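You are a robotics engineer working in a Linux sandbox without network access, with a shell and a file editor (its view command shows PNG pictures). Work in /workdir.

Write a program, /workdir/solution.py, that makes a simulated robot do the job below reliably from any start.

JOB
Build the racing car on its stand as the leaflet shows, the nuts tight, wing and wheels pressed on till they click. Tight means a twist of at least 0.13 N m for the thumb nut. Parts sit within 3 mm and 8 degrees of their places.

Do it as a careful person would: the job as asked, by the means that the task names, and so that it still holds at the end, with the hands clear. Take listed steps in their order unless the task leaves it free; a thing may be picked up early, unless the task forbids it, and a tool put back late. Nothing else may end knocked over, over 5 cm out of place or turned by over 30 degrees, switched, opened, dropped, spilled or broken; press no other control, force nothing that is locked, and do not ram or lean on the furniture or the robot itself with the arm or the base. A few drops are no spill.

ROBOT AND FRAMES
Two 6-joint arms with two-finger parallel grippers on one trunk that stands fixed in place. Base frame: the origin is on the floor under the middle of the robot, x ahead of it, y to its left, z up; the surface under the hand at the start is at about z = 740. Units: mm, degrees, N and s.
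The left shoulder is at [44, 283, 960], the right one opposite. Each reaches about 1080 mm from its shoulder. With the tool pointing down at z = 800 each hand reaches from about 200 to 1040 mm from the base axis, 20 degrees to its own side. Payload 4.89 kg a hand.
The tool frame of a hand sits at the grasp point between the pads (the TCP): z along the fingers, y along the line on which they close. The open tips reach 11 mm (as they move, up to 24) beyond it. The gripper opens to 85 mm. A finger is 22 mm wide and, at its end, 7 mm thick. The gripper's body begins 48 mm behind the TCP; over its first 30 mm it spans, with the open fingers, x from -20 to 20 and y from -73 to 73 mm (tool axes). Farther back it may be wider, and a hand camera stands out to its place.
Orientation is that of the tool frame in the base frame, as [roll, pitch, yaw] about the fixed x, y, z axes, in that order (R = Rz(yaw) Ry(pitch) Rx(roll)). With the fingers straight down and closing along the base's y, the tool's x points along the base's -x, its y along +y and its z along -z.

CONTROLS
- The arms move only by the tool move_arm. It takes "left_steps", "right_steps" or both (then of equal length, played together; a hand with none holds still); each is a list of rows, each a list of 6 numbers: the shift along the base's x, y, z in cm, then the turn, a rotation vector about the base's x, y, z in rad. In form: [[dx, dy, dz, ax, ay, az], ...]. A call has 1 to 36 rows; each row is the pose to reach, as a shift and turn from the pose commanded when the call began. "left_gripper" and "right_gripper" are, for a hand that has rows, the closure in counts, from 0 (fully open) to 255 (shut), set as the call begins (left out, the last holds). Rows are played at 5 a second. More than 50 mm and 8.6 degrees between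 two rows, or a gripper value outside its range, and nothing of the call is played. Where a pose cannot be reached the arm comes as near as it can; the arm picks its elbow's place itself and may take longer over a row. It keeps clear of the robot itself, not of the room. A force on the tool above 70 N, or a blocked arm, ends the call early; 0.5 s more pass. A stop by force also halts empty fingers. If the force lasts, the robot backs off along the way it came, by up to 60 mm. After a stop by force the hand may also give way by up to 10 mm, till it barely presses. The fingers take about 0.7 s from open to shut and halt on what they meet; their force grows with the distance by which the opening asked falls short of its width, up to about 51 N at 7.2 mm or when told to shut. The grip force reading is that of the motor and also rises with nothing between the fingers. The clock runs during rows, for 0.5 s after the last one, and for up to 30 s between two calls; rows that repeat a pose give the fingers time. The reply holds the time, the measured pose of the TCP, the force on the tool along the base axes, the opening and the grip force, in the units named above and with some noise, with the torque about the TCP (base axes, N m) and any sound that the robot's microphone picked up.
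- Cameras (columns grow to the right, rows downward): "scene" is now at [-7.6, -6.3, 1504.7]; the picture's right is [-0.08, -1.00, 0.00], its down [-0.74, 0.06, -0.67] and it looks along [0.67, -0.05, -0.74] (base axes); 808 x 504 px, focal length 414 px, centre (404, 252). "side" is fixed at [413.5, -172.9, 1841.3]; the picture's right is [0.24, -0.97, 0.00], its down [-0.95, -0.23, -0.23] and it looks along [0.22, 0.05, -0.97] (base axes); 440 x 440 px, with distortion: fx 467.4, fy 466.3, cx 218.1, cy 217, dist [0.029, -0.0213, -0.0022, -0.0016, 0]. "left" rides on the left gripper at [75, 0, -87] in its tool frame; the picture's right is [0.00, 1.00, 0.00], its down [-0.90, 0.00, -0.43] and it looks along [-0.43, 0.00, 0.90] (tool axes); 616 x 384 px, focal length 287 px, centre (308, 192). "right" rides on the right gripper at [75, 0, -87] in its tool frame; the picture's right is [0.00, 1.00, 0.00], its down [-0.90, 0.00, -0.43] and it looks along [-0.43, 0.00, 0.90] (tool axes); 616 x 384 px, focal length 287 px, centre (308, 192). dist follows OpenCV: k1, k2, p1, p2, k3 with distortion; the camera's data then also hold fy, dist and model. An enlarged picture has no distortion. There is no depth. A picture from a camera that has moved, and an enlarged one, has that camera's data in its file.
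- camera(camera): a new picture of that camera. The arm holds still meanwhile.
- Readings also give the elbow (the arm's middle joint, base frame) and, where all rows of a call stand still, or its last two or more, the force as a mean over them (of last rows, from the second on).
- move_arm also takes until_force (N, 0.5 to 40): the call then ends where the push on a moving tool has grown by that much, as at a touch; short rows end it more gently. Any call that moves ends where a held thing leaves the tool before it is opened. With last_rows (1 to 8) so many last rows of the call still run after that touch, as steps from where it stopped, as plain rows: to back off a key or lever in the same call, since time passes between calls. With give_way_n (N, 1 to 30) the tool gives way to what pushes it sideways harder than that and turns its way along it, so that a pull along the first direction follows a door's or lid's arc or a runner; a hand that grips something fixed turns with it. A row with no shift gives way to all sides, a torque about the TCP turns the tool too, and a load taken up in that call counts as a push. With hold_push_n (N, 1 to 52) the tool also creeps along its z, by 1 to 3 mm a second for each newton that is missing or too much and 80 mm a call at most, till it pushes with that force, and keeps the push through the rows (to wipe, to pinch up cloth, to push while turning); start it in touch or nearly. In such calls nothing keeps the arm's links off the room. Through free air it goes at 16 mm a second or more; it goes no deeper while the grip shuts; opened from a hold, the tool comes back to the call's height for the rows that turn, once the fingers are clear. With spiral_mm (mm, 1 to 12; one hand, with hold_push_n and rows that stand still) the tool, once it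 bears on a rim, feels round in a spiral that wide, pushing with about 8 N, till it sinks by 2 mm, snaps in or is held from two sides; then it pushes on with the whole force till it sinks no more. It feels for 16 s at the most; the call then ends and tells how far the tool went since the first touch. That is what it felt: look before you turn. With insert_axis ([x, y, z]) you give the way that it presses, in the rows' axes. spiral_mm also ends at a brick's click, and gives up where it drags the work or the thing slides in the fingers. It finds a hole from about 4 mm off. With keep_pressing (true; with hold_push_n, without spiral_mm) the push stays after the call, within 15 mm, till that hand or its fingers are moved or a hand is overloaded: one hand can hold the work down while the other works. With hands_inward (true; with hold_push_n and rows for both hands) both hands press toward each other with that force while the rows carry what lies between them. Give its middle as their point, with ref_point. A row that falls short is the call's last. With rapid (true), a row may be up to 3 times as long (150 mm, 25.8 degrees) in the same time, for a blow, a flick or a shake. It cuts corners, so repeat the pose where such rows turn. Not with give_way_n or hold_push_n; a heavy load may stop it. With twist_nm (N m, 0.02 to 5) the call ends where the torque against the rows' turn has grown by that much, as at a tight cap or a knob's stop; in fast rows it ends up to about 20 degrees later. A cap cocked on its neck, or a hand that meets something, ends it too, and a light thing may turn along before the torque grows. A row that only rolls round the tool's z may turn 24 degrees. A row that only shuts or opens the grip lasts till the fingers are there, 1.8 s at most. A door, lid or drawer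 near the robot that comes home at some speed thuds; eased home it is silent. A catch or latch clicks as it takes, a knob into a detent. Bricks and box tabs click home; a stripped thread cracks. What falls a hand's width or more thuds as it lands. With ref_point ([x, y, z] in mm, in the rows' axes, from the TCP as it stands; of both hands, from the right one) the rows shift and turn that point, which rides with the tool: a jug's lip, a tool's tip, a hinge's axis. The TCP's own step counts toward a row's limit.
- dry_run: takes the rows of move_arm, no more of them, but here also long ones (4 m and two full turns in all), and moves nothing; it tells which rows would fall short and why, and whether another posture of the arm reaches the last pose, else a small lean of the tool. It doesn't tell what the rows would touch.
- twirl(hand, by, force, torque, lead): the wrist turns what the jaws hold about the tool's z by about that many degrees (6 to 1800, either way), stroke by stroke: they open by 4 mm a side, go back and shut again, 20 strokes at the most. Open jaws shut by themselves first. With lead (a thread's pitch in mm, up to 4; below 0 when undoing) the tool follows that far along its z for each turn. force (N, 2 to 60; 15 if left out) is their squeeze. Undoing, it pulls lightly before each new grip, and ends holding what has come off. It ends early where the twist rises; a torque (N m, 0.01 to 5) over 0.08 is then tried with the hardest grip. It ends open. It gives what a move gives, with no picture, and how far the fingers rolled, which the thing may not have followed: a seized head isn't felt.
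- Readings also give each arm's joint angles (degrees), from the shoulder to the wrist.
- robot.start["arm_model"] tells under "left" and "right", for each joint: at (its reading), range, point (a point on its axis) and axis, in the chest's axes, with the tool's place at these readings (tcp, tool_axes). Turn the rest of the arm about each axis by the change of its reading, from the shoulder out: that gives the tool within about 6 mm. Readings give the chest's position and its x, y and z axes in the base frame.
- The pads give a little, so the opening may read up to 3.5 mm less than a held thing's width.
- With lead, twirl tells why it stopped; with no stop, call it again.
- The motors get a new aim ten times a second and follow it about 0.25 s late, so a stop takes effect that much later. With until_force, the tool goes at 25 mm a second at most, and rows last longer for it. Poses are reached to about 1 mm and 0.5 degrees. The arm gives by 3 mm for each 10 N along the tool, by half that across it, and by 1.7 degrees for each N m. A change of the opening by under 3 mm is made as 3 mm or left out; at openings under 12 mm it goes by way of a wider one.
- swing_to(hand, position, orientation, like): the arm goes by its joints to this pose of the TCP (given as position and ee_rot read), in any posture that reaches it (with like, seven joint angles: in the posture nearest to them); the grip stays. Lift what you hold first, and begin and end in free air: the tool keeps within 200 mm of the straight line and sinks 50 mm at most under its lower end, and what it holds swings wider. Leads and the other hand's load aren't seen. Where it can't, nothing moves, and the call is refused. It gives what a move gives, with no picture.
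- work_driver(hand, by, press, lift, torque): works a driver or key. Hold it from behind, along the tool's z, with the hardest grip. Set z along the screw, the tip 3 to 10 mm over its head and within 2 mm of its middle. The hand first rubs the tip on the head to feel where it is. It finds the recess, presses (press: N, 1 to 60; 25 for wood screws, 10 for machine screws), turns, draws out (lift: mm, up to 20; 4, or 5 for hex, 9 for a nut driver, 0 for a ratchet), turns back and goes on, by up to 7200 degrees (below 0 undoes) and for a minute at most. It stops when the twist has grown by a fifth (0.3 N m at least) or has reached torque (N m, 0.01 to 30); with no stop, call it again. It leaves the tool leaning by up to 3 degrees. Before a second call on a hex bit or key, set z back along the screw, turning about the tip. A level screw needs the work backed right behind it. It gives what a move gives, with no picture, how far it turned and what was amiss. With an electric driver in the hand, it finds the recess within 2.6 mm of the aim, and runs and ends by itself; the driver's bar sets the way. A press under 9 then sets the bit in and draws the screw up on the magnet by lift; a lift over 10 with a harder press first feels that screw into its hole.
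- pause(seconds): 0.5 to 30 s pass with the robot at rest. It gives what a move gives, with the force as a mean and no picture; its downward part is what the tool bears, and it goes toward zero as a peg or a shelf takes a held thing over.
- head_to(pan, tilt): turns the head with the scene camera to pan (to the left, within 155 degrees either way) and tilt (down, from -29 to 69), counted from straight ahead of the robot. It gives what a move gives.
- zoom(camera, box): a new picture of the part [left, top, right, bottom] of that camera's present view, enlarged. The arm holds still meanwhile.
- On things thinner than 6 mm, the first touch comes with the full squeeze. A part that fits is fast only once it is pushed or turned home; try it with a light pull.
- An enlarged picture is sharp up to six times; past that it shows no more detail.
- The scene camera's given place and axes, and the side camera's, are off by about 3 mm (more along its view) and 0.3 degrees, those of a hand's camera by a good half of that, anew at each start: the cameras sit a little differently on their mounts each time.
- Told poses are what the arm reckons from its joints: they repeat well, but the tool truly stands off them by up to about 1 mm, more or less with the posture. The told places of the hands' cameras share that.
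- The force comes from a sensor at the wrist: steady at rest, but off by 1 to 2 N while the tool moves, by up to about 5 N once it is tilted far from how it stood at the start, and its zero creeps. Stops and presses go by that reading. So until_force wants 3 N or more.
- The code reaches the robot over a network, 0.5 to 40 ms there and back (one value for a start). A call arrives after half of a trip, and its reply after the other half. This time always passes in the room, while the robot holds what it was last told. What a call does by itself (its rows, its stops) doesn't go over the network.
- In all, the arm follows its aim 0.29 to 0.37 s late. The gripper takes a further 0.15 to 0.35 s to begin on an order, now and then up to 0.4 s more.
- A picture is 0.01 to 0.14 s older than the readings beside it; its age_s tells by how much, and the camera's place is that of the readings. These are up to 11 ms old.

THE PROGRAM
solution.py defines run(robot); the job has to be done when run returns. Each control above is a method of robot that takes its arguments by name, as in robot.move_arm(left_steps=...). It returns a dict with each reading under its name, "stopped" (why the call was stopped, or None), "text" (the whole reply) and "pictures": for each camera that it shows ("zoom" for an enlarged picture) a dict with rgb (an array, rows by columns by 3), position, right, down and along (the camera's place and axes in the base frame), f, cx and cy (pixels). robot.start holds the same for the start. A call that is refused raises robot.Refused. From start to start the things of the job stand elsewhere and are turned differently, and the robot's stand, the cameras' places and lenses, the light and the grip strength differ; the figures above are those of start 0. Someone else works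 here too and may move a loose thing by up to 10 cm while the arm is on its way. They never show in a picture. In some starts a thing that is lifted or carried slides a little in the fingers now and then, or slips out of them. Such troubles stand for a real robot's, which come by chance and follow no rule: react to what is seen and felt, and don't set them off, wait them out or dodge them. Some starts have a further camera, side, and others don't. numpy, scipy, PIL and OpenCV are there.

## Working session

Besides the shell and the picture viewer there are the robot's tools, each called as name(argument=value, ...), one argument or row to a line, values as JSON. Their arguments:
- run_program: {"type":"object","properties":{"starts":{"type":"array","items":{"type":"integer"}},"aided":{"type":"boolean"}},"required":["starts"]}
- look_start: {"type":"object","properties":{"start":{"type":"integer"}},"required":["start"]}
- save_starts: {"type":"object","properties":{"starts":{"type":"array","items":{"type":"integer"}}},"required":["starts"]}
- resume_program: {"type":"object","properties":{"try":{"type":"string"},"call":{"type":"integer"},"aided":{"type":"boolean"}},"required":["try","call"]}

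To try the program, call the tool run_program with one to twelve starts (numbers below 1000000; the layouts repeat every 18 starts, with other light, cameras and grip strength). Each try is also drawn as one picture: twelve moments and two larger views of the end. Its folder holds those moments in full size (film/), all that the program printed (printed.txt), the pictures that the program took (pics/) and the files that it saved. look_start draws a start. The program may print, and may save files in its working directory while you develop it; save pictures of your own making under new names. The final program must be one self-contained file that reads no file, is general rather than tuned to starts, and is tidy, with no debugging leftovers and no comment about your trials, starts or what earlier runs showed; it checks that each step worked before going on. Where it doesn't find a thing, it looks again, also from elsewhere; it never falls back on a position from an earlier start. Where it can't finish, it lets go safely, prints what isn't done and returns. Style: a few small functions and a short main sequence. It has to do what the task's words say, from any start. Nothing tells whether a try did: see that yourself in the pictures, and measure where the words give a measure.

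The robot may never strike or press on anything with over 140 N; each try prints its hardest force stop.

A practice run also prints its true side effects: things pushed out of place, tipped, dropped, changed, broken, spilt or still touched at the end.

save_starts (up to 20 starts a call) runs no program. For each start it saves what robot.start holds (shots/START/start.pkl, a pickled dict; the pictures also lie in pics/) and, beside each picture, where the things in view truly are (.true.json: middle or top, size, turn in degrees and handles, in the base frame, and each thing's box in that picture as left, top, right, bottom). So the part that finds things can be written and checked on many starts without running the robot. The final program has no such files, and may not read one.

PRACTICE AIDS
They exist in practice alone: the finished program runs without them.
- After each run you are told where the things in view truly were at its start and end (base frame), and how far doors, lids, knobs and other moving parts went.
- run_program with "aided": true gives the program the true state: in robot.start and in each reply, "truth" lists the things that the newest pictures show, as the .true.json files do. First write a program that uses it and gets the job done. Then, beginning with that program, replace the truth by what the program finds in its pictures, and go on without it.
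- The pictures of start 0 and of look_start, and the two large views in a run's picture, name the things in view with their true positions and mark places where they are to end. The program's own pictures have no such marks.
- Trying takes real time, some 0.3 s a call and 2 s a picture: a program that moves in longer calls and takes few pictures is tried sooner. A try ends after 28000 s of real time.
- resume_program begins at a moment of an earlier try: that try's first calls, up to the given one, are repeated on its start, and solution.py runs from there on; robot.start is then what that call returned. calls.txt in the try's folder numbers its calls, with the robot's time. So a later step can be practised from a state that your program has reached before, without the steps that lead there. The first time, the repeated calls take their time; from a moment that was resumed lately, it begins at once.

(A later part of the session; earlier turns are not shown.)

```bash
cd /workdir && cat src/e_parts* src/f_bench*
```

```text
# ---------------------------------------------------------------- the parts and their places

ONE_WAY = [np.eye(4)]
TWO_WAYS = [np.eye(4), turn("z", 180)]
UP = np.array([0.0, 0.0, 1.0])


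SIDES, ENDS, BACK = (("x", 90), ("x", -90)), (("y", 90), ("y", -90)), (("x", 180),)


def any_way(axis):
    return [turn(axis, angle) for angle in range(0, 360, 15)]


@dataclass(eq=False)
class Kind:
    """A sort of part."""
    name: str
    model: Model
    colour: str             # the colour by which it is spotted
    twins: list             # turns that make no difference to it
    grips: list             # points to grip, each with the axis along which the fingers close and the width there
    tumbles: tuple          # turns from its usual way to lie to the other ones
    travel: float           # how far it slides into its place
    short: float = 0.0      # how much of that is left to do once it has been led in
    push: float = 3.0       # the force with which it is led in; more would tip the car or twist it in the fingers
    snaps: bool = False     # whether it is pressed home from there before it is let go
    inward: tuple = (0, 0, -1)
    plain: float = 0.5      # the score from which it counts as plainly seen
    count: int = 1
    holder: Model = None    # what it stands in until it is taken

    def on_table(self, turned):
        return shift(z=-apply(turned, self.model.corners)[:, 2].min()) @ turned

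    @cached_property
    def rests(self):
        """Its ways to lie, the usual one first, each as a pose over the table and the yaw after which it repeats."""
        poses = [shift(z=-(self.holder or self.model).low[2]), *(self.on_table(turn(*way)) for way in self.tumbles)]
        return [(pose, 360 // sum((pose @ twin)[2, :3] @ pose[2, :3] > 0.99 for twin in self.twins)) for pose in poses]

    def tumbled(self, pose):
        """By how many degrees a pose is off the usual way to lie."""
        return min(np.degrees(np.arccos(np.clip((pose @ twin)[2, 2], -1, 1))) for twin in self.twins)

    def leaning(self, rest):
        """Poses just over the table, level or on an edge, from which it falls into a rest."""
        yield shift(z=4) @ rest
        corners, middle = apply(rest, self.model.corners), apply(rest, self.model.middle)
        foot = corners[corners[:, 2] < 1] - middle
        for angle, yaw in product((30, 45, 60), range(0, 360, 90)):
            leant = turn("zy", (yaw, angle))
            if apply(leant, foot)[:, 0].max() > 0.2 * np.linalg.norm(apply(leant, foot)[:, ::2], axis=1).max():
                yield shift(z=4) @ self.on_table(leant @ rest)

    @cached_property
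    def holds(self):
        """The ways to hold it: the tool's pose in its frame, the width there, and how poor a hold that is."""
        holds = []
        for rank, (point, axis, width) in enumerate(self.grips):
            for lean, roll, aside, depth in product(range(0, 360, 15), (0, 180), (0, -7, 7), (9, 6, 3.5, 1, -1.5)):
                facing = turn("x", 90 * (axis == "z")) @ turn("zyz", (roll, 180 + lean, 90 * (axis == "x")))
                hold = shift(*point) @ facing @ shift(aside, 0, depth - tip(width))
                covers = depth + (6 - abs(aside) / 2) * abs(np.sin(np.radians(2 * lean))) >= 3.5
                if covers and not collide(self.model, np.eye(4), gripper(round(width + 4)), hold, 1.2):
                    holds.append((hold, width, 2 * (9 - depth) + 2 * abs(aside) + rank))
        return holds


@dataclass(eq=False)
class Thing:
    """A part with its pose. It is `sure` once a hand has seen it there from near by."""
    kind: Kind
    pose: np.ndarray
    sure: bool = False

    @property
    def middle(self):
        return apply(self.pose, self.kind.model.middle)

    @property
    def bottom(self):
        return apply(self.pose, self.kind.model.corners)[:, 2].min()

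    def holder(self):
        stands = self.kind.holder and abs(self.pose[2, 3] + self.kind.holder.low[2] - TABLE) < 2.5
        return [(self.kind.holder, self.pose)] if stands else []


chassis = Kind("chassis", CHASSIS, "dark", ONE_WAY, [((-12, -3.5, 48), "y", 20.1)], (("x", 0),), 3,
               plain=0.35, holder=STAND)
controller = Kind("controller", CONTROLLER, "red", TWO_WAYS,
                  [((0, 0, 13), "y", 25.8), ((0, 0, 13), "x", 29.9), ((0, 0, 11.4), "z", 22.7)],
                  (SIDES[0], ENDS[0], *BACK), 7, push=5.5)
receiver = Kind("receiver", RECEIVER, "yellow", ONE_WAY,
                [((0, 0, 12.5), "y", 21.7), ((0, 0, 12.5), "x", 29.7), ((0, 0, 9.3), "z", 18.6)],
                SIDES + ENDS + BACK, 7, push=5.5)
servo = Kind("servo", SERVO, "purple", ONE_WAY,
             [((0, 0, 19), "y", 15.8), ((0, 0, 16), "x", 33.9), ((0, 0, 8), "x", 33.9), ((13, 0, 13.75), "z", 27.5)],
             (*SIDES, ("y", 90), ("y", -79)), 7, push=5)
motor = Kind("motor", MOTOR, "green", TWO_WAYS,
             [((0, 0, 21.5), "y", 44), *[((0, y, 13), "x", 26.1) for y in (0, -8, 8)]], SIDES[:1], 11.5)
battery = Kind("battery", BATTERY, "blue", TWO_WAYS,
               [*[((x, 0, 15), "y", 33.8) for x in (0, -28, 28)], ((0, 10, 11), "z", 22)], (SIDES[0], ENDS[0], *BACK),
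               7, push=5.5)
strap = Kind("strap", STRAP, "orange", TWO_WAYS,
             [*[((x, 0, 11.5), "y", 11.6) for x in (0, -12, 12)], ((0, 0, 1.6), "y", 16), ((0, 3, 7.25), "z", 14.5)],
             (("x", 101), *BACK), 11, push=4.5)
nut = Kind("thumb nut", NUT, "yellow", any_way("z"), [((0, 0, z), "y", 18.9) for z in (7, 5)], (SIDES[0], *BACK), 8,
           short=3.7, push=4, count=2)
aerial = Kind("aerial", AERIAL, "pink", any_way("z"), [((0, 0, 104), "y", 4.4), ((0, 0, 27), "y", 9.8)],
              (("x", 91.5),), 16, plain=0.35, holder=BLOCK)
wing = Kind("wing", WING, "white", ONE_WAY,
            [((0, 0, 12.5), "y", 9.7), *[((5.3, y, 6), "x", 44.6) for y in (0, -30, 30)]],
            SIDES + ENDS[:1] + BACK, 10.2, short=2, snaps=True)
bumper = Kind("bumper", BUMPER, "grey", TWO_WAYS,
              [((0, 0, 13), "x", 20), *[((0, s * 38.5, 15), "x", 20) for s in BOTH], ((4, 0, 8.2), "z", 16.4)],
              ENDS[:1], 23, short=18)
wheel = Kind("wheel", WHEEL, "dark", any_way("y"), [((0, 0, 0), "x", 55.4), ((0, 0, 21), "y", 23.8)],
             (("x", 0), *SIDES), 15, short=4, push=5, snaps=True, inward=(0, 1, 0), count=4, holder=RACK)
# The easiest to tell come first, so that what they cover is not taken for one of the others.
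KINDS = (wheel, battery, strap, wing, servo, motor, controller, aerial, receiver, nut, bumper)

# The leaflet's steps, with the seats in the chassis's frame.
STEPS = [(controller, shift(28, -25, 43)), (receiver, shift(-12, -25, 43)), (servo, shift(-56, -25, 43)),
         (motor, shift(70, 0, 44.5)), (battery, shift(-14, 24, 43)), (strap, shift(-14, 24, 65)),
         *[(nut, shift(x, y, 68.2)) for x, y in STUDS],
         (aerial, shift(69, -37, 43)), (wing, shift(124, 0, 89.8)), (bumper, shift(-128, 0, 43)),
         *[(wheel, shift(x, s * 67.4, 56) @ turn("z", 90 + s * 90)) for x in (100, -100) for s in BOTH]]


# ---------------------------------------------------------------- the bench and the ways over it

class Bench:
    """All that is known of the work place."""

    def __init__(self, robot):
        self.robot, self.head = robot, Camera(robot, "scene")
        self.hands = Hand(robot, "left"), Hand(robot, "right")
        self.eye = None                     # the pose of the head's camera
        self.car = self.stand = None        # the chassis, and its pose when it is in its place
        self.fixtures = []                  # models and poses of what stays where it is
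        self.loose, self.refuted = [], []   # parts on the table; sightings that were wrong
        self.fitted = []                    # kinds and seats of the parts on the car
        self.handled = set()                # the kinds of which a part may have tumbled
        self.tried = []                     # kinds and hands of the attempts that have gone wrong
        self.failed = []                    # poses of a tool at which a grasp has failed

    def other(self, hand):
        return self.hands[hand is self.hands[0]]

    def place(self, kind, seat):
        return (self.stand if kind is chassis else self.car.pose) @ seat

    def leave(self, thing):
        """Notes that a thing has left a hand; it has to be looked at again before it is taken."""
        thing.sure = False
        if thing is not self.car:
            self.loose.append(thing)

    def misplaced(self, slack, angle):
        """Whether the car has slid along its stand by more than the slack, or has left its bed between the cheeks."""
        along, *across = (inverse(self.stand) @ self.car.pose)[:3, 3]
        return abs(along) > slack or np.linalg.norm(across) > 2 or apart(self.stand, self.car.pose)[1] > angle

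    def strapped(self):
        """Whether the car can be lifted by its strap."""
        return [kind for kind, _ in self.fitted].count(nut) == nut.count

    def occupied(self, seat):
        return any(apart(seat, taken)[0] < 1 for _, taken in self.fitted)

    def shapes(self, without=None):
        """The models and poses of everything but the hands, what they hold, and one thing."""
        held = [without, *(hand.load for hand in self.hands)]
        things = [thing for thing in (self.car, *self.loose) if thing and thing not in held]
        return (self.fixtures + [(thing.kind.model, thing.pose) for thing in things]
                + [shape for thing in self.loose for shape in thing.holder()]
                + [(kind.model, self.car.pose @ seat) for kind, seat in self.fitted])

    def blockers(self, without=None):
        """What may hide a thing from a camera."""
        shapes = [shape for shape in self.shapes(without) if shape[0] not in (RACK, BLOCK)]
        return shapes + [shape for hand in self.hands for shape in hand.shapes()]

    def obstacles(self, hand, without=None):
        """What a hand must keep clear of. The other hand counts if it is at work; otherwise it makes room."""
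        other = self.other(hand)
        busy = other.load or other.way_out is not None
        return self.shapes(without) + ([*other.shapes(), (BULK, other.pose)] if busy else [])

    def missing(self, kind):
        known = [thing.kind for thing in (*self.loose, *(hand.load for hand in self.hands)) if thing]
        return kind.count - (known + [fitted for fitted, _ in self.fitted]).count(kind)


def moving_shapes(tool, opening, carried=None):
    """The models and poses of a hand; `carried` is the model of its load and the tool's pose in that model's frame."""
    load = [(carried[0], tool @ inverse(carried[1]))] if carried else []
    return [(gripper(round(opening)), tool), (BULK, tool), *load]


def free(hand, tool, opening, obstacles, margin, carried=None):
    """Whether a hand can be at a pose."""
    joints, moving = posture(hand.sign, tool), moving_shapes(tool, opening, carried)
    if joints is None or joints[0][:, 2].min() < TABLE + 75:
        return False
    if min(apply(pose, model.corners)[:, 2].min() for model, pose in moving[:2]) < TABLE + 1.2:
        return False
    for model, pose in obstacles:
        if any(collide(*shape, model, pose, margin) for shape in moving):
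            return False
        if model.reach > 55 and model.distance(apply(inverse(pose), joints[0])).min() < 62:
            return False
    return True


def free_line(hand, start, goal, opening, obstacles, margin, carried=None):
    poses = straight(hand.sign, start, goal, 10 + 2 * margin)
    return poses is not None and all(free(hand, pose, opening, obstacles, margin, carried) for pose in poses)


def strain(hand, tool):
    """How awkward a pose is for an arm; upright, near and with the wrist in mid range is easiest."""
    joints = posture(hand.sign, tool) if tool[2, 2] < -0.45 else None
    stretch = np.linalg.norm(joints[0][2, :2] - (60, 420 * hand.sign)) if joints else 0
    if stretch < 230:
        return np.inf
    return np.degrees(np.arccos(min(-tool[2, 2], 1))) + 0.03 * abs(joints[1]) + 0.03 * stretch


def route(bench, hand, goal, opening):
    """Poses that lead up, across and down to the goal, clear of everything."""
    carried = (hand.load.kind.model, hand.hold) if hand.load else None
    width = hand.opening if hand.load else opening
    # A part that has just fallen cannot be where the hand is.
    guessed = next((thing for thing in bench.loose if not thing.sure and collide(
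        thing.kind.model, thing.pose, gripper(round(width)), hand.aim, 2)), None)
    obstacles = bench.obstacles(hand, guessed)

    def raised(tool, height):
        lowest = min(apply(pose, model.corners)[:, 2].min() for model, pose in moving_shapes(tool, 0, carried))
        return shift(z=max(0, TABLE + height - lowest)) @ tool

    beside = [shift(x, y * hand.sign) @ goal for x, y in ((-20, 150), (-20, -150), (-200, 0))]
    detours = [], *([pose] for pose in beside), [shift(520, 150 * hand.sign, TABLE + 330) @ DOWN]
    for detour, height in product(detours, (70, 105, 140, 180, 230, 300)):
        corners = [hand.aim, *(raised(pose, height) for pose in (hand.aim, *detour, goal)), goal]
        legs = list(zip(corners, corners[1:], [1, *[12] * (len(detour) + 1), 1]))
        legs = [leg for leg in legs if max(apart(*leg[:2])) > 0.01]
        if all(free_line(hand, start, end, width, obstacles, margin, carried) for start, end, margin in legs):
            return [pose for start, end, _ in legs for pose in straight(hand.sign, start, end, 45) + [end]] or [goal]
    raise Trouble(f"the {hand.side} arm finds no free way")


def park(bench, hand):
    """Takes an idle hand out of the other's way and out of the head's view."""
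    home = shift(400, 520 * hand.sign, TABLE + 360) @ DOWN
    if not hand.load and hand.way_out is None and apart(hand.aim, home)[0] > 20:
        hand.follow(route(bench, hand, home, hand.opening))


def travel(bench, hand, goal, opening=None):
    park(bench, bench.other(hand))
    hand.draw_back()
    if opening is not None and opening < hand.opening - 3:
        hand.grip(opening)
    hand.follow(route(bench, hand, goal, max(hand.opening, opening or 0)), opening)


@dataclass
class Grasp:
    """A way to take a thing and to put it down again."""
    hand: Hand
    hold: np.ndarray        # the tool's pose in the thing's frame
    width: float
    tool: np.ndarray        # the tool's pose as it grips
    way_out: np.ndarray     # its pose before and after that
    goal: np.ndarray        # the thing's pose at the end


def way_out(hand, tool, opening, obstacles, carried=None):
    """A free pose that lies a straight move away from a pose among things, or None."""
    level = unit(tool[:3, 2] * (-1, -1, 0))
    for way in (UP, -tool[:3, 2], level + 0.12 * UP)[:1 if tool[2, 2] < -0.99 else 3]:
        goal = shift(*55 * way) @ tool
        if strain(hand, goal) < np.inf and free_line(hand, tool, goal, opening, obstacles, 1.5, carried):
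            return goal
    return None


def outward(kind, pose, distance):
    """The pose of a part that stands this far out of its place."""
    return pose @ shift(*-distance * np.array(kind.inward))


def suits_seat(kind, hold):
    """Whether a part can be fitted in this hold.

    No finger may lie across its way, a nut must turn with the wrist, and the wing must not hide the car.
    """
    return not (abs(hold[:3, 1] @ kind.inward) > 0.5 or kind is nut and np.abs(hold[:2, 2:]).max() > 0.01
                or kind is wing and (hold @ CAMERA)[0, 3] > 30)


def arrival(hand, kind, hold, width, goal, obstacles, seated):
    """The goal, turned as suits the arm, if a part so held can be brought there and let go; otherwise None."""
    for pose in sorted((goal @ twin for twin in kind.twins), key=lambda pose: strain(hand, pose @ hold)):
        end, hover = pose @ hold, shift(z=30) @ pose @ hold
        if strain(hand, end) == np.inf or seated and not suits_seat(kind, hold):
            break
        if seated:
            end = outward(kind, pose, 0 if kind.snaps else kind.short) @ hold
            hover = outward(kind, pose, kind.travel + 12) @ hold
        if (abs(end[2, 1]) < 0.55 and free(hand, end, width + 4, obstacles, 1.5)
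                and way_out(hand, end, width + 4, obstacles) is not None
                and free_line(hand, hover, shift(z=30) @ hover, width, obstacles, 1.5, (kind.model, hold))):
            return pose
    return None


def grips_on(bench, thing, hands):
    """All ways to grip a thing where it is, the easiest first: the cost, the hand, the hold's number and the tool."""
    kind, options = thing.kind, []
    for hand, (index, (hold, _, poorness)), twin in product(hands, enumerate(kind.holds), kind.twins):
        tool = thing.pose @ twin @ hold
        failures = bench.tried.count((kind, hand)) + 3 * sum(
            np.linalg.norm(tool - other) < 5 and abs(tool[:3, 1] @ other[:3, 1]) > 0.9 for other in bench.failed)
        options.append((poorness + strain(hand, tool) + 25 * failures, hand, index, tool))
    return sorted((option for option in options if option[0] < np.inf), key=lambda option: option[0])


def departure(hand, thing, index, tool, obstacles):
    """The way out with a thing from a pose at which it is gripped, or None if there is no room to take it so."""
    model, (hold, width, _) = thing.kind.model, thing.kind.holds[index]
    if not (free(hand, tool, width + 8, obstacles, 2) and free(hand, tool, width, [], 0)):
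        return None
    # A thing lifts freely off what it stands in or leans against.
    untouched = [shape for shape in obstacles if not collide(model, thing.pose, *shape, 2)]
    return way_out(hand, tool, width + 8, untouched, (model, hold))


def plan_grasp(bench, thing, goals, hands, seated=False):
    """The easiest grasp with which a thing gets to the first of the goals that can be had, or None."""
    kind, options = thing.kind, grips_on(bench, thing, hands)
    obstacles = {hand: bench.obstacles(hand, thing) for hand in hands}

    @cache
    def exit_pose(rank):
        _, hand, index, tool = options[rank]
        return departure(hand, thing, index, tool, obstacles[hand])

    for wish in goals:
        best, least, endings = None, np.inf, {}
        for rank, (cost, hand, index, tool) in enumerate(options):
            hold, width, _ = kind.holds[index]
            if cost + 20 >= least or not seated and exit_pose(rank) is None:
                continue
            if (hand, index) not in endings:
                endings[hand, index] = arrival(hand, kind, hold, width, wish, obstacles[hand], seated)
            goal = endings[hand, index]
            if goal is not None and cost + strain(hand, goal @ hold) < least and exit_pose(rank) is not None:
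                best, least = Grasp(hand, hold, width, tool, exit_pose(rank), goal), cost + strain(hand, goal @ hold)
        if best:
            return best
    return None


def offers(bench, thing, givers, point):
    """Different grasps with which a hand, leaning to its own side, holds a thing out at a point, as upright as can be."""
    kind, obstacles, offered = thing.kind, bench.shapes(thing), []
    for _, hand, index, tool in grips_on(bench, thing, givers):
        hold, width, _ = kind.holds[index]
        if any(other is hand and np.less(apart(tool, like), (6, 20)).all() for other, like in offered):
            continue
        if (exit_pose := departure(hand, thing, index, tool, obstacles)) is not None:
            offered.append((hand, tool))
            for lean in (45, 60):
                ways = [turn("zx", (roll, -lean * hand.sign)) @ DOWN @ inverse(hold) for roll in range(0, 360, 15)]
                way = min(ways, key=kind.tumbled)
                goal = shift(*point - apply(way, kind.model.middle)) @ way
                if strain(hand, goal @ hold) < np.inf and free(hand, goal @ hold, width, obstacles, 12):
                    yield Grasp(hand, hold, width, tool, exit_pose, goal)


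def plan_handover(bench, thing, goal, takers, point):
    """The grasps with which one hand takes a tumbled thing and the other takes it over for its seat, or None."""
    kind, obstacles = thing.kind, bench.shapes(thing)

    @cache
    def ending(hand, index):
        return arrival(hand, kind, *kind.holds[index][:2], goal, obstacles, True)

    for first in islice(offers(bench, thing, [bench.other(hand) for hand in takers], point), 40):
        held, offered = Thing(kind, first.goal), first.goal @ first.hold
        giver = moving_shapes(offered, first.width + 8)
        for _, hand, index, tool in grips_on(bench, held, [bench.other(first.hand)]):
            hold, width, poorness = kind.holds[index]
            if poorness > 22 or not free(hand, tool, width + 8, giver, 4) or ending(hand, index) is None:
                continue
            exit_pose = departure(hand, held, index, tool, obstacles + giver)
            taker = moving_shapes(tool, width, (kind.model, inverse(held.pose) @ tool))
            if exit_pose is not None and way_out(first.hand, offered, first.width + 4, taker) is not None:
                return first, Grasp(hand, hold, width, tool, exit_pose, ending(hand, index))
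    return None


def viewpoint(bench, thing, earlier=()):
    """The hand and the pose of its tool from which a thing shows best, well to the side of the earlier views."""
    model, options = thing.kind.model, []
    points, shapes = apply(thing.pose, model.points[::len(model.points) // 40 + 1]), bench.shapes(thing)
    hands = [hand for hand in bench.hands if not hand.load and hand.way_out is None]
    for yaw, lean in product(range(0, 360, 30), (10, -5, -20, -35)):
        tool = turn("yz", (lean, yaw)) @ DOWN
        eye = thing.middle - (tool @ CAMERA)[:3, 2] * (190 + model.reach)
        tool = shift(*eye - (tool @ CAMERA)[:3, 3]) @ tool
        hidden = np.any([shape.hides(apply(inverse(pose), eye), apply(inverse(pose), points)) for shape, pose in shapes
                         if shape not in (RACK, BLOCK)], axis=0)
        # Only a slanting look at one of a wheel's faces tells which way round it stands.
        edge_on = max(0, 0.45 - abs((tool @ CAMERA)[:3, 2] @ thing.pose[:3, 1])) if thing.kind is wheel else 0
        same = any(view.pose[:3, 2] @ (tool @ CAMERA)[:3, 2] > 0.85 for view in earlier)
        cost = 150 * (hidden.mean() + edge_on + same)
        options += [(cost + strain(hand, tool) + 0.05 * apart(hand.aim, tool)[1] + 0.02 * apart(hand.aim, tool)[0],
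                     hand, tool) for hand in hands]
    for cost, hand, tool in sorted(options, key=lambda option: option[0]):
        if cost < np.inf and free_line(hand, shift(z=40) @ tool, tool, WIDEST, bench.obstacles(hand), 12):
            with suppress(Trouble):
                route(bench, hand, tool, WIDEST)
                return hand, tool
    raise Trouble(f"no hand can get a look at the {thing.kind.name}")
```

```bash
cd /workdir && cat src/g_finding*
```

```text
# ---------------------------------------------------------------- finding things

def find_car(bench):
    """Finds the chassis with the head's camera, sets both hands' cameras up over it and measures it."""
    for hand in bench.hands:
        park(bench, hand)
    told = bench.head.first
    bench.eye = shift(*told["position"])
    bench.eye[:3, :3] = Rotation.from_matrix(np.c_[told["right"], told["down"], told["along"]]).as_matrix()
    scene = bench.head.snap(bench.eye)
    rests = [(np.eye(4), 360)]
    sightings = [recognise([scene], CHASSIS, "dark", (x, y, TABLE), rests, 50)
                 for x, y, _ in colour_spots(scene, "dark", 50, 90, 10)]
    for _, seed in ranked(sightings)[:3]:
        poses = [pose for hand in bench.hands if (pose := meet_car(bench, hand, seed)) is not None]
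        if len(poses) == 2:
            break
    else:
        raise Trouble("the chassis was not found")
    bench.stand, bench.car = poses[1], Thing(chassis, poses[1], True)
    seen = measure([scene], CHASSIS, bench.stand, (5, 5, 0, 0, 0, 0.3))[0]
    bench.eye = scene.pose = bench.stand @ inverse(seen) @ bench.eye
    leaflet = likeness(scene.behind([(CHASSIS, bench.stand)]), LEAFLET, "white", [bench.stand], 150)[0][1]
    leaflet = bench.stand @ shift(y=(inverse(bench.stand) @ leaflet)[1, 3])
    bench.fixtures = [(STAND, bench.stand), (LEAFLET, measure([scene], LEAFLET, leaflet, (0, 15, 0, 0, 0, 0))[0])]


def meet_car(bench, hand, seed):
    """The pose of the chassis as a hand sees it near the seed, or None."""
    travel(bench, hand, shift(*seed[:2, 3] - (20, 0), TABLE + 220) @ DOWN, WIDEST)
    view, = hand.look(None)
    hand.calibrate()
    view, = hand.look(None)
    view = view.behind(hand.shapes())
    score, pose = recognise([view], CHASSIS, "dark", seed[:3, 3], [(np.eye(4), 360)], 50)
    pose = measure([view], CHASSIS, pose, (2, 2, 1, 0, 0, 1))[0]
    return pose if score > 0.45 else None


def head_views(bench):
    """Enlarged views from the head of all the table round the stand."""
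    for hand in bench.hands:
        park(bench, hand)
    tiles = [[(x + dx, y + dy, 20) for dx in (-190, 190) for dy in (-250, 250)]
             for x in (-160, 140) for y in (-190, 190)]
    return [bench.head.snap(bench.eye, apply(bench.stand, tile)) for tile in tiles]


def clashes(bench, thing, pose, depth):
    """Whether a thing at this pose would lie deeper than this inside something else."""
    return any(collide(thing.kind.model, pose, model, where, -6 if model in (STAND, LEAFLET, CHASSIS) else -depth)
               or model.reach < 80 and apart(pose, where)[0] < 8
               for model, where in bench.shapes(thing) if model not in (RACK, BLOCK))


def needed(bench, thing):
    """The score from which a sighting counts; what lies far out may well belong to other work."""
    return thing.kind.plain + max(0, np.abs(thing.middle - bench.stand[:3, 3]).max() - 370) / 600


def spot(bench, views, kind, rests):
    """Adds the best sightings of a kind to the loose things, as far as some are missing."""
    sightings, blockers = [], bench.blockers()
    height, size = apply(rests[0][0], kind.model.middle)[2], int(np.clip(kind.model.reach, 24, 45))
    for view in (view.behind(blockers) for view in views):
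        sightings += [recognise([view], kind.model, kind.colour, (x, y, TABLE), rests, 0.5 * kind.model.reach + 6)
                      for x, y, _ in colour_spots(view, kind.colour, height, size, kind.count + 4)]
    for score, pose in ranked(sightings):
        thing = Thing(kind, pose)
        wrong = any(other.kind is kind and np.linalg.norm(other.middle - thing.middle) < 20 for other in bench.refuted)
        if score > 0.8 * needed(bench, thing) and bench.missing(kind) and not (wrong or clashes(bench, thing, pose, 2)):
            bench.loose.append(thing)


def look_at(bench, thing, earlier=()):
    """A close view of a thing from the best side that has not been tried."""
    hand, tool = viewpoint(bench, thing, earlier)
    travel(bench, hand, tool, WIDEST)
    view, = hand.look(around(thing.middle, 1.3 * thing.kind.model.reach + 30))
    return view.behind(bench.blockers(thing))


def confirm(bench, thing):
    """Has a hand measure a loose thing, and forgets it if it is not there.

    A thing that may have tumbled, or that is hard to make out, is looked at from more than one side.
    """
    kind, handled = thing.kind, thing.kind in bench.handled
    looks, rests = (kind.model, kind.colour), kind.rests if handled else kind.rests[:1]
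    views, matches = [look_at(bench, thing)] if handled else [], []
    slack, least = 110 if kind is chassis else 25 + 0.3 * kind.model.reach, needed(bench, thing)
    while len(views) < 3 and (not matches or 0.2 < matches[0][0] < least + 0.1):
        views.insert(0, look_at(bench, thing, views))
        latest = views[:1 + handled]
        matches = ranked([*matches, recognise(latest, *looks, (*thing.middle[:2], TABLE), rests, slack),
                          verdict(latest, *looks, thing.pose)])
    if handled and kind is not chassis and matches[0][0] < least + 0.1:
        score, pose = recognise_askew(views[:2], *looks, thing.pose, slack)
        if not clashes(bench, thing, pose, 5) and Thing(kind, pose).bottom > TABLE - 3:
            matches = ranked([*matches, (score - 0.05, pose)])
    if matches[0][0] > least:
        thing.pose, thing.sure = matches[0][1], True
    elif thing is bench.car:
        raise Trouble("the chassis cannot be found")
    else:
        bench.loose.remove(thing)
        bench.refuted.append(thing)


def inspect(bench):
    """Has a hand look at each thing whose pose is in doubt."""
    while doubtful := [thing for thing in (bench.car, *bench.loose) if not thing.sure]:
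        confirm(bench, max(doubtful, key=lambda thing: (thing.kind is aerial, -thing.middle[1])))


def take_stock(bench, views):
    """Looks for all that is missing in these views; returns whether everything is accounted for."""
    for tumbled in (False, True):
        for _ in range(3):
            for kind in KINDS:
                if bench.missing(kind) and (kind in bench.handled or not tumbled):
                    spot(bench, views, kind, kind.rests[1:] if tumbled else kind.rests[:1])
            refuted = len(bench.refuted)
            inspect(bench)
            if len(bench.refuted) == refuted:
                break
    return not any(map(bench.missing, KINDS))


def sweep(bench):
    """Whole views from the hands, one after the other, that take in the table round the stand."""
    for (x, y, yaw), side in product(((-30, 170, -90), (-260, 80, 0), (60, 300, 0), (-200, 300, 0)), BOTH):
        hand = bench.hands[side < 0]
        tool = shift(*bench.stand[:2, 3] + (x, y * side), TABLE + 200) @ turn("z", yaw * side) @ DOWN
        if not hand.load and free(hand, tool, WIDEST, bench.obstacles(hand), 15):
            travel(bench, hand, tool, WIDEST)
            yield hand.look(None)


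def survey(bench, most=None):
    """Looks from one place after another until everything is accounted for; returns whether it is."""
    bench.refuted.clear()
    return any(take_stock(bench, views) for views in chain([head_views(bench)], islice(sweep(bench), most)))


def search_car(bench, kind):
    """Looks from two sides for a part that may have fallen on the car."""
    views = []
    while len(views) < 2 and bench.missing(kind):
        views.append(look_at(bench, bench.car, views))
        alike = [shape for shape in views[-1].blockers if any(solid.colour == kind.colour for solid in shape[0].solids)]
        for point in colour_spots(views[-1].behind(alike), kind.colour, 60, 30, 6):
            if bench.missing(kind) and (np.abs(apply(inverse(bench.car.pose), point)[:2]) < (160, 80)).all():
                bench.loose.append(Thing(kind, shift(*point - kind.model.middle)))
                inspect(bench)


def search(bench, kind):
    """The loose things of a kind; any that is missing is looked for in all ways to lie, on the table and the car."""
    inspect(bench)
    for _ in range(2):
        if bench.missing(kind):
            bench.handled.add(kind)
            survey(bench, 0)
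            search_car(bench, kind)
        if bench.missing(kind):
            survey(bench)
        if things := [thing for thing in bench.loose if thing.kind is kind]:
            return things
    raise Hopeless(f"the {kind.name} cannot be found")


def sight_load(hand, views):
    """Measures how the hand holds its load: much as it was taken, unless a slide along the fingers fits better."""
    views, pivot = [view.behind(hand.shapes()) for view in views], hand.pose @ shift(z=tip(hand.width) - 5)
    model, known, slack = hand.load.kind.model, hand.carried().pose, (0.4, 0.4, 1, 0.3, 2, 0.3)
    pose, share = measure(views, model, known, (0.8, 0.4, 0.3, 0.3, 1, 0.3), pivot)
    for slide, spread, doubt in ((2.5, slack, 0.003), (5, slack, 0.03), (-2.5, slack, 0.03),
                                 (0, (4, 0.5, 4, 0.5, 6, 0.5), 0.1)):
        slid, better = measure(views, model, shift(*slide * pivot[:3, 2]) @ known, spread, pivot)
        if better > share + doubt and apart(inverse(slid) @ pivot, inverse(pose) @ pivot)[0] > 1.6:
            pose, share = slid, better
    hand.hold = inverse(pose) @ hand.pose
    return share


def sight_chassis(car, views):
    """Measures the chassis, which may have slid along its stand or have ridden up on a cheek.

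    The fewer edges show, the better either has to fit to be believed.
    """
    pose = level = shift(*car.pose[:3, 3]) @ turn("z", heading(car.pose))
    doubt, share = 8 / (1 + sum(len(view.visible(CHASSIS, level)) for view in views)), 0
    for slide in sorted(range(-40, 41, 5), key=abs):
        if abs(slide) <= 10 or share < 0.4:
            slid, better = measure(views, CHASSIS, level @ shift(slide), (2, 1, 0.7, 0.1, 0.1, 0.8))
            if better > share + doubt * bool(slide):
                pose, share = slid, better
    tilted, better = measure(views, CHASSIS, pose, (1, 1, 1.5, 2, 2, 0.7))
    if better > share + doubt + 0.015 and apart(tilted, pose)[1] > 0.9:
        pose, share = tilted, better
    car.sure = share > 0.3
    if not car.sure:
        raise Trouble("the car is not where it should be")
    car.pose = pose


def sight_car(bench, hand, *frames):
    """Measures the chassis anew, and the hand's load; returns the views."""
    views = [view.behind(bench.blockers()) for view in hand.look(*frames)]
    if hand.load is not bench.car:
        sight_chassis(bench.car, views)
    if hand.load:
        sight_load(hand, views)
    return views


def free_spots(bench, kind, ways, most):
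    """Poses in which a thing can be left on bare table: so many for each of these ways to lie, the handiest first."""
    view = bench.head.snap(bench.eye).behind(bench.blockers())
    wood = view.from_above(coloured(view.rgb, "wood"), TABLE_GRID) > 0.5
    # The table's front face looks like more table top.
    wood = cv2.medianBlur(np.uint8(wood & np.roll(wood, 12, axis=1)), 5)
    room = 3 * cv2.distanceTransform(wood, cv2.DIST_L2, 5)
    shapes, margin = bench.shapes() + [(CHASSIS, bench.stand)], 20 if kind is chassis else 32
    places = sorted(product(range(-380, 40, 20), range(-320, 321, 20)), key=lambda p: np.hypot(p[0] + 150, 0.8 * p[1]))

    def roomy(pose):
        cells = np.int32((apply(pose, kind.model.points)[:, :2] - TABLE_GRID[0, 0, :2]) / 3)
        cells = np.clip(cells, 0, np.array(room.shape[::-1]) - 1)
        return (room[cells[:, 1], cells[:, 0]].min() > margin - 8
                and not any(collide(kind.model, pose, *shape, margin) for shape in shapes))

    for way in ways:
        poses = (shift(*bench.stand[:2, 3] + place, TABLE) @ turn("z", yaw) @ way
                 for place, yaw in product(places, (0, 90, -90, 180, 45, -45, 135, -135)))
        yield from islice(filter(roomy, poses), most)
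```

```bash
cd /workdir && cat src/h_steps*
```

```text
# ---------------------------------------------------------------- taking and putting

def lies_as_known(bench, hand, thing):
    """Takes a last look before a grasp and corrects the thing's pose; False if it has moved or gone."""
    kind = thing.kind
    view, = hand.look(around(thing.middle, kind.model.reach + 15))
    view = view.behind(bench.blockers(thing))
    if len(view.visible(kind.model, thing.pose)) < 0.4 * len(view.behind([]).visible(kind.model, thing.pose)):
        return True
    score, pose = verdict([view], kind.model, kind.colour, thing.pose)
    distance, angle = apart(pose, thing.pose)
    if score < 0.94 * kind.plain or distance > 3.5 or angle > 6:
        return False
    thing.pose = pose
    return True


def pick(bench, thing, grasp):
    """Takes a thing, from where it lies or from the other hand, and draws it clear."""
    hand, giver, planned = grasp.hand, bench.other(grasp.hand), thing.pose
    bench.handled.add(thing.kind)
    bench.failed.append(grasp.tool)
    travel(bench, hand, grasp.way_out, grasp.width + 8)
    thing.sure = giver.load is thing or lies_as_known(bench, hand, thing)
    if not thing.sure:
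        raise Trouble(f"the {thing.kind.name} is no longer where it was")
    motion = thing.pose @ inverse(planned)
    hand.way_out, hand.width = motion @ grasp.way_out, grasp.width
    hand.move(hand.way_out)
    blocked = hand.feel(motion @ grasp.tool, 6, 4) and apart(hand.pose, motion @ grasp.tool)[0] > 2
    if not blocked:
        hand.grip(0)
    if blocked or not hand.holds():
        thing.sure = False
        hand.grip(grasp.width + 8)
        raise Trouble(f"the fingers missed the {thing.kind.name}")
    bench.failed.pop()
    hand.load, hand.hold = thing, grasp.hold @ shift(*(inverse(motion @ grasp.tool) @ hand.pose)[:3, 3] * (1, 0, 1))
    if giver.load is thing:
        let_go(bench, giver)
        park(bench, giver)
    elif thing is not bench.car:
        bench.fixtures += thing.holder()
        bench.loose.remove(thing)
    hand.draw_back()


def let_go(bench, hand):
    """Opens the fingers a little and draws them back."""
    hand.load.pose, opening = hand.carried().pose, max(hand.opening, hand.width + 4)
    leave = way_out(hand, hand.aim, opening, bench.obstacles(hand))
    hand.load, hand.way_out = None, shift(z=55) @ hand.aim if leave is None else leave
    hand.grip(opening)
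    hand.draw_back()


def put_down(bench, hand, goal):
    """Stands the hand's load on the table."""
    thing = hand.load
    travel(bench, hand, shift(z=30) @ goal @ hand.hold)
    sight_load(hand, hand.look(None))
    hand.way_out = hand.aim
    hand.move(shift(z=5) @ goal @ hand.hold)
    hand.feel(shift(z=-1.5) @ goal @ hand.hold, 3, 1)
    bench.leave(thing)
    let_go(bench, hand)
    thing.pose = goal


def plan_move(bench, thing):
    """A grasp that takes a thing to a free spot on the table, the right way up or nearer to that; or None."""
    kind = thing.kind
    rests = sorted((rest for rest, _ in kind.rests[bool(kind.holder):]), key=kind.tumbled)
    better = [rest for rest in rests if kind.tumbled(rest) < kind.tumbled(thing.pose) - 30]
    ways = [way for rest in better for way in (rest, *kind.leaning(rest))]
    same = max(rests, key=lambda rest: max((rest @ twin)[2, :3] @ thing.pose[2, :3] for twin in kind.twins))
    goals = chain(free_spots(bench, kind, ways, 16) if ways else [], free_spots(bench, kind, [same], 32))
    return plan_grasp(bench, thing, goals, [hand for hand in bench.hands if not hand.load])


def set_aside(bench, thing):
    """Moves a thing to a free spot; returns False if it cannot be got at."""
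    for hand in bench.hands:
        park(bench, hand)
    grasp = plan_move(bench, thing)
    if grasp:
        pick(bench, thing, grasp)
        put_down(bench, grasp.hand, grasp.goal)
    return bool(grasp)


def hand_over(bench, thing, seat, takers):
    """Has one hand take a tumbled thing and the other take it from there; returns that grasp, or None."""
    for hand in bench.hands:
        park(bench, hand)
    for spot in free_spots(bench, thing.kind, [thing.kind.rests[-1][0]], 1):
        if grasps := plan_handover(bench, thing, bench.place(thing.kind, seat), takers, (*spot[:2, 3], TABLE + 120)):
            first, second = grasps
            pick(bench, thing, first)
            travel(bench, first.hand, first.goal @ first.hand.hold)
            sight_load(first.hand, first.hand.look(None))
            first.hand.move(first.goal @ first.hand.hold)
            thing.pose = first.goal
            pick(bench, thing, second)
            return second
    return None


def fetch(bench, kind, seat):
    """Takes a part in a grip with which it can go into its seat; returns the hand and the seat, turned to suit."""
    hands = [hand for hand in bench.hands if not hand.load and (kind is not wheel or hand.sign * seat[1, 3] > 0)]
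    for _ in range(4):
        things = sorted(search(bench, kind), key=lambda thing: -hands[0].sign * thing.middle[1])
        for thing in things:
            if grasp := plan_grasp(bench, thing, [bench.place(kind, seat)], hands, seated=True):
                pick(bench, thing, grasp)
                return grasp.hand, inverse(bench.car.pose) @ grasp.goal
        if kind.tumbled(things[0].pose) > 30 and (grasp := hand_over(bench, things[0], seat, hands)):
            return grasp.hand, inverse(bench.car.pose) @ grasp.goal
        neighbours = [other for other in bench.loose if other not in things and not other.holder()
                      and collide(other.kind.model, other.pose, kind.model, things[0].pose, 45)]
        if not any(set_aside(bench, thing) for thing in (*things, *neighbours)):
            break
    raise Trouble(f"the {kind.name} cannot be got at")


def off_seat(bench, hand, seat):
    """How far the hand's load stands out of its seat, and its offset to the side."""
    kind = hand.load.kind
    offset = (inverse(bench.place(kind, seat)) @ hand.carried().pose)[:3, 3]
    return -offset @ kind.inward, offset - offset @ kind.inward * np.array(kind.inward)


def insert(bench, hand, seat):
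    """Leads the hand's load into its seat. Where it meets the rim, it feels round the spot at which it got deepest."""
    kind = hand.load.kind
    way, across = bench.place(kind, seat)[:3, :3] @ kind.inward, np.linalg.svd([kind.inward])[2][1:].T
    travel(bench, hand, outward(kind, bench.place(kind, seat), kind.travel + 12) @ hand.hold)
    hand.way_out = hand.aim
    centre, least, misses = np.zeros(3), kind.travel - 1.5, 0
    for _ in range(30):
        sight_car(bench, hand, None, around(hand.carried().middle, kind.model.reach + 12))
        if bench.strapped() and bench.misplaced(25, 2.5):
            raise Trouble("the car stands askew")
        hand.idle_force = hand.force
        aside = centre + 0.35 * np.sqrt(misses) * across @ (np.cos(2.4 * misses), np.sin(2.4 * misses))
        hand.bring(outward(kind, bench.place(kind, seat), kind.travel + 2.5) @ shift(*aside), way)
        hand.feel(shift(*way * (off_seat(bench, hand, seat)[0] - kind.short + 0.3)) @ hand.aim, kind.push, 1)
        left, aside = off_seat(bench, hand, seat)
        if left < kind.short + 2:
            return
        centre, least, misses = (aside, left, 0) if left < least - 0.4 else (centre, least, misses + 1)
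        hand.move(shift(*way * (left - kind.travel - 8)) @ hand.aim, 4)
    raise Trouble(f"the {kind.name} does not go in")


# ---------------------------------------------------------------- fastening

def screw_down(bench, hand, seat):
    """Turns the nut that the hand holds down its stud; returns whether it got tight."""
    centred = shift(z=3.5 + tip(hand.width)) @ turn("z", heading(hand.hold) + 180) @ DOWN
    distance, angle = apart(hand.hold, centred)
    if distance > 1.2 or angle > 2.5:
        hand.grip(hand.width + 6)
        play(bench.robot, {hand: [outward(nut, bench.car.pose @ seat, nut.short) @ centred] * 3})
    upright, rolled = outward(nut, bench.car.pose @ seat, 1.5) @ centred, 0
    for _ in range(9):
        reply = bench.robot.twirl(hand=hand.side, by=720, force=15, torque=0.22, lead=0.7)
        hand.read(reply)
        hand.aim, rolled = hand.pose, rolled + reply["fingers rolled"]
        if reply["stopped"] and "twist" not in reply["stopped"]:
            break
        if reply["stopped"] and rolled > 1400:
            return True
        play(bench.robot, {hand: [upright] * 2})
    return False


def brace(bench, helper, kind, seat):
    """Sets a hand's shut fingers on the car to hold it down against a push on this seat; returns the way they push.

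    The front gearbox balances a push on the wing. The strap's rib keeps the car between the cheeks of its stand, which
    take a push on a wheel.
    """
    lean = turn("x", -22 * helper.sign)
    if kind is wing:
        spot = shift(-97, 0, 67.4) @ lean @ DOWN @ shift(0, -7.5 * helper.sign)
    else:
        spot = shift(-14 - 0.16 * seat[0, 3], 24, 79.5) @ lean @ turn("z", -90 * helper.sign) @ DOWN @ shift(-10)
    touch = bench.car.pose @ spot @ shift(z=-tip(0))
    way = -UP if kind is wing else touch[:3, 2]
    travel(bench, helper, shift(*-60 * way) @ touch, 0)
    helper.way_out = helper.aim
    if helper.feel(shift(*-6 * way) @ touch, 5, 4):
        raise Trouble(f"the {helper.side} hand met something over the car")
    helper.look()
    helper.idle_force = helper.force
    helper.feel(shift(*0.5 * way) @ touch, 3, 1)
    return way


def push_with(bench, ways, force):
    """Moves both hands by as much as their arms give, so that each pushes along its way with this force alone."""
    paths = {}
    for hand, way in ways.items():
        lacking, along = force * way + hand.force - hand.idle_force, hand.aim[:3, 2]
        step = 0.15 * (lacking + along * (along @ lacking))
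        paths[hand] = [shift(*step - way * max(step @ way - 2, 0)) @ hand.aim] * 3
    play(bench.robot, paths)


def press_home(bench, hand, seat):
    """Presses the hand's load on till it clicks, while the other hand pushes as hard to keep the car on its stand."""
    kind, helper = hand.load.kind, bench.other(hand)
    ways = {hand: (bench.car.pose @ seat)[:3, :3] @ kind.inward, helper: brace(bench, helper, kind, seat)}
    helper.clicked, starts = False, {each: each.pose for each in ways}
    for force in (4, 4, 5, *range(6, 58, 3)):
        push_with(bench, ways, force)
        strayed = any(apart(each.pose, starts[each])[0] > 9 for each in ways)
        if helper.clicked or strayed:
            break
    home = helper.clicked or not strayed and off_seat(bench, hand, seat)[0] < 2
    for share in (1, 0.5, *[0] * 8):
        push_with(bench, ways, share * force * (not strayed))
        if all(np.linalg.norm(each.force - each.idle_force) < 2.2 for each in ways):
            break
    helper.move(shift(*-5 * ways[helper]) @ helper.aim, 3)
    if not home:
        raise Trouble(f"the {kind.name} does not click home")


def shows_seated(bench, kind, seat, views, least):
    """Whether the views show a part in its seat, with at least this score."""
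    place = bench.car.pose @ seat
    views = [view.behind(shape for shape in view.blockers if shape[0] is not kind.model) for view in views]
    score, pose = verdict(views, kind.model, kind.colour, place, (0.5, 0.5, 3, 3, 3, 2))
    move, spin = gap(place, pose)
    tilt = np.degrees(np.linalg.norm(np.cross(spin, place[:3, :3] @ kind.inward)))
    return score > least and np.linalg.norm(move) < 3 and tilt < 6


def sits(bench, kind, seat, hand=None):
    """Whether a part is seen in its seat: from where the hand is, or else from the two best sides."""
    thing = Thing(kind, bench.car.pose @ seat)
    if hand is None:
        hand, tool = viewpoint(bench, thing)
        travel(bench, hand, tool, WIDEST)
    if shows_seated(bench, kind, seat, sight_car(bench, hand, None, around(thing.middle, kind.model.reach + 15))[1:], 0.4):
        return True
    first = look_at(bench, thing)
    return shows_seated(bench, kind, seat, [first, look_at(bench, thing, [first])], 0.3)


def fit(bench, kind, seat):
    """Does one step of the leaflet, as far as it is still to do, and checks it."""
    hand, tight = None, True
    inspect(bench)
    if not bench.occupied(seat):
        if bench.strapped() and bench.misplaced(12, 1.6):
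            straighten(bench)
        hand, seat = fetch(bench, kind, seat)
        insert(bench, hand, seat)
        if kind.snaps:
            press_home(bench, hand, seat)
        if kind is nut:
            tight = screw_down(bench, hand, seat)
        bench.fitted.append((kind, seat))
        let_go(bench, hand)
        bench.other(hand).draw_back()
    if not sits(bench, *bench.fitted[-1], hand):
        bench.fitted.pop()
        raise Trouble(f"the {kind.name} does not sit in its place")
    if not tight:
        raise Hopeless("the thumb nut does not get tight")


def straighten(bench):
    """Sets the car back by its strap's rib to where it stood, if the work has shifted it."""
    hand, hold = bench.hands[1], shift(-14, 24, 71 + tip(11.6)) @ DOWN
    inspect(bench)
    for _ in range(5):
        travel(bench, hand, shift(z=60) @ bench.car.pose @ hold, 22)
        sight_car(bench, hand, None)
        if not bench.misplaced(1.2, 1.2):
            return
        hand.way_out = hand.aim
        if not hand.feel(bench.car.pose @ hold, 5, 4):
            hand.grip(0)
            lift = shift(z=4 * bench.misplaced(np.inf, 1.2))
            hand.move(lift @ hand.aim, 1)
            hand.move(lift @ bench.stand @ hold, 1)
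            hand.move(bench.stand @ hold, 1)
            bench.car.pose, hand.way_out = bench.stand, shift(z=60) @ hand.aim
            hand.grip(22)
        hand.draw_back()
    raise Trouble("the car does not sit straight on its stand")


def fallen(bench, thing):
    """The pose in which a thing comes to rest if it falls straight down."""
    shapes = bench.shapes()
    while thing.bottom > TABLE + 1 and not any(collide(thing.kind.model, thing.pose, *shape, -1) for shape in shapes):
        thing.pose = shift(z=-1.5) @ thing.pose
    return thing.pose


def recover(bench):
    """After a mishap, brings both hands clear and empty."""
    for hand in bench.hands:
        if hand.load and not hand.holds():
            hand.load.pose = fallen(bench, hand.carried())
            bench.leave(hand.load)
            hand.load = None
        elif hand.load:
            bench.tried.append((hand.load.kind, hand))
    for hand in sorted(bench.hands, key=lambda hand: hand.load is not None):
        hand.draw_back()
        if hand.load:
            kind = hand.load.kind
            rests = [rest for rest, _ in kind.rests[bool(kind.holder):]]
            spots = free_spots(bench, kind, chain(rests, *map(kind.leaning, rests)), 16)
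            goals = (arrival(hand, kind, hand.hold, hand.width, spot, bench.obstacles(hand), False) for spot in spots)
            goal = next((goal for goal in goals if goal is not None), None)
            if goal is None:
                raise Trouble(f"there is no room to put the {kind.name} down")
            put_down(bench, hand, goal)


def persist(bench, job, *details):
    """Does a job. After a mishap it tidies up and begins again; after several it doubts where the parts lie."""
    for attempt in range(8):
        try:
            if attempt:
                recover(bench)
            if attempt in (2, 5):
                for thing in bench.loose:
                    thing.sure = False
            return job(bench, *details)
        except (Trouble, bench.robot.Refused) as trouble:
            reason = str(trouble)
            print(f"Setback: {reason}.")
    raise Hopeless(reason)


def crowding(bench):
    """The loose things under the car's place or right beside it."""
    return [thing for thing in bench.loose
            if collide(thing.kind.model, thing.pose, CHASSIS, shift(z=-40) @ bench.stand, 20)]


def clear_stand(bench):
    """Finds all parts, and lifts the chassis off if some lie so far under it that no hand gets at them."""
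    inspect(bench)
    if bench.car.holder():
        complete = survey(bench, 4)
        for hand in bench.hands:
            park(bench, hand)
        if complete and all(plan_move(bench, thing) for thing in crowding(bench)):
            return
        if not set_aside(bench, bench.car):
            raise Trouble("the chassis cannot be lifted")
    survey(bench)
    while any(set_aside(bench, thing) for thing in crowding(bench)):
        inspect(bench)


def seat_chassis(bench):
    """Puts the chassis on its stand, unless it is there."""
    inspect(bench)
    if not bench.misplaced(5, 1.5):
        return
    grasp = plan_grasp(bench, bench.car, [bench.stand], bench.hands, seated=True)
    if not grasp:
        raise Trouble("the chassis cannot be got at")
    pick(bench, bench.car, grasp)
    insert(bench, grasp.hand, np.eye(4))
    let_go(bench, grasp.hand)
    sight_car(bench, grasp.hand, None)


def unseated(bench):
    """Looks the whole car over; gives the steps whose parts are no longer in their seats."""
    first = look_at(bench, bench.car)
    views = first, look_at(bench, bench.car, [first])
    doubtful = [step for step in bench.fitted if not any(shows_seated(bench, *step, [view], 0.45) for view in views)]
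    return [step for step in doubtful if not sits(bench, *step)]


def stand_back(bench):
    recover(bench)
    for hand in bench.hands:
        park(bench, hand)


def run(robot):
    bench, steps = Bench(robot), list(STEPS)
    try:
        persist(bench, find_car)
        persist(bench, clear_stand)
        persist(bench, seat_chassis)
        while steps:
            persist(bench, fit, *steps[0])
            steps.pop(0)
        persist(bench, straighten)
        if steps := persist(bench, unseated):
            raise Hopeless("not every part has stayed in its place")
        print("The car is built.")
    except Hopeless as reason:
        print(f"Stopped because {reason}. Not done: {', '.join(kind.name for kind, _ in steps) or 'centring the car'}.")
    with suppress(Hopeless):
        persist(bench, stand_back)
```

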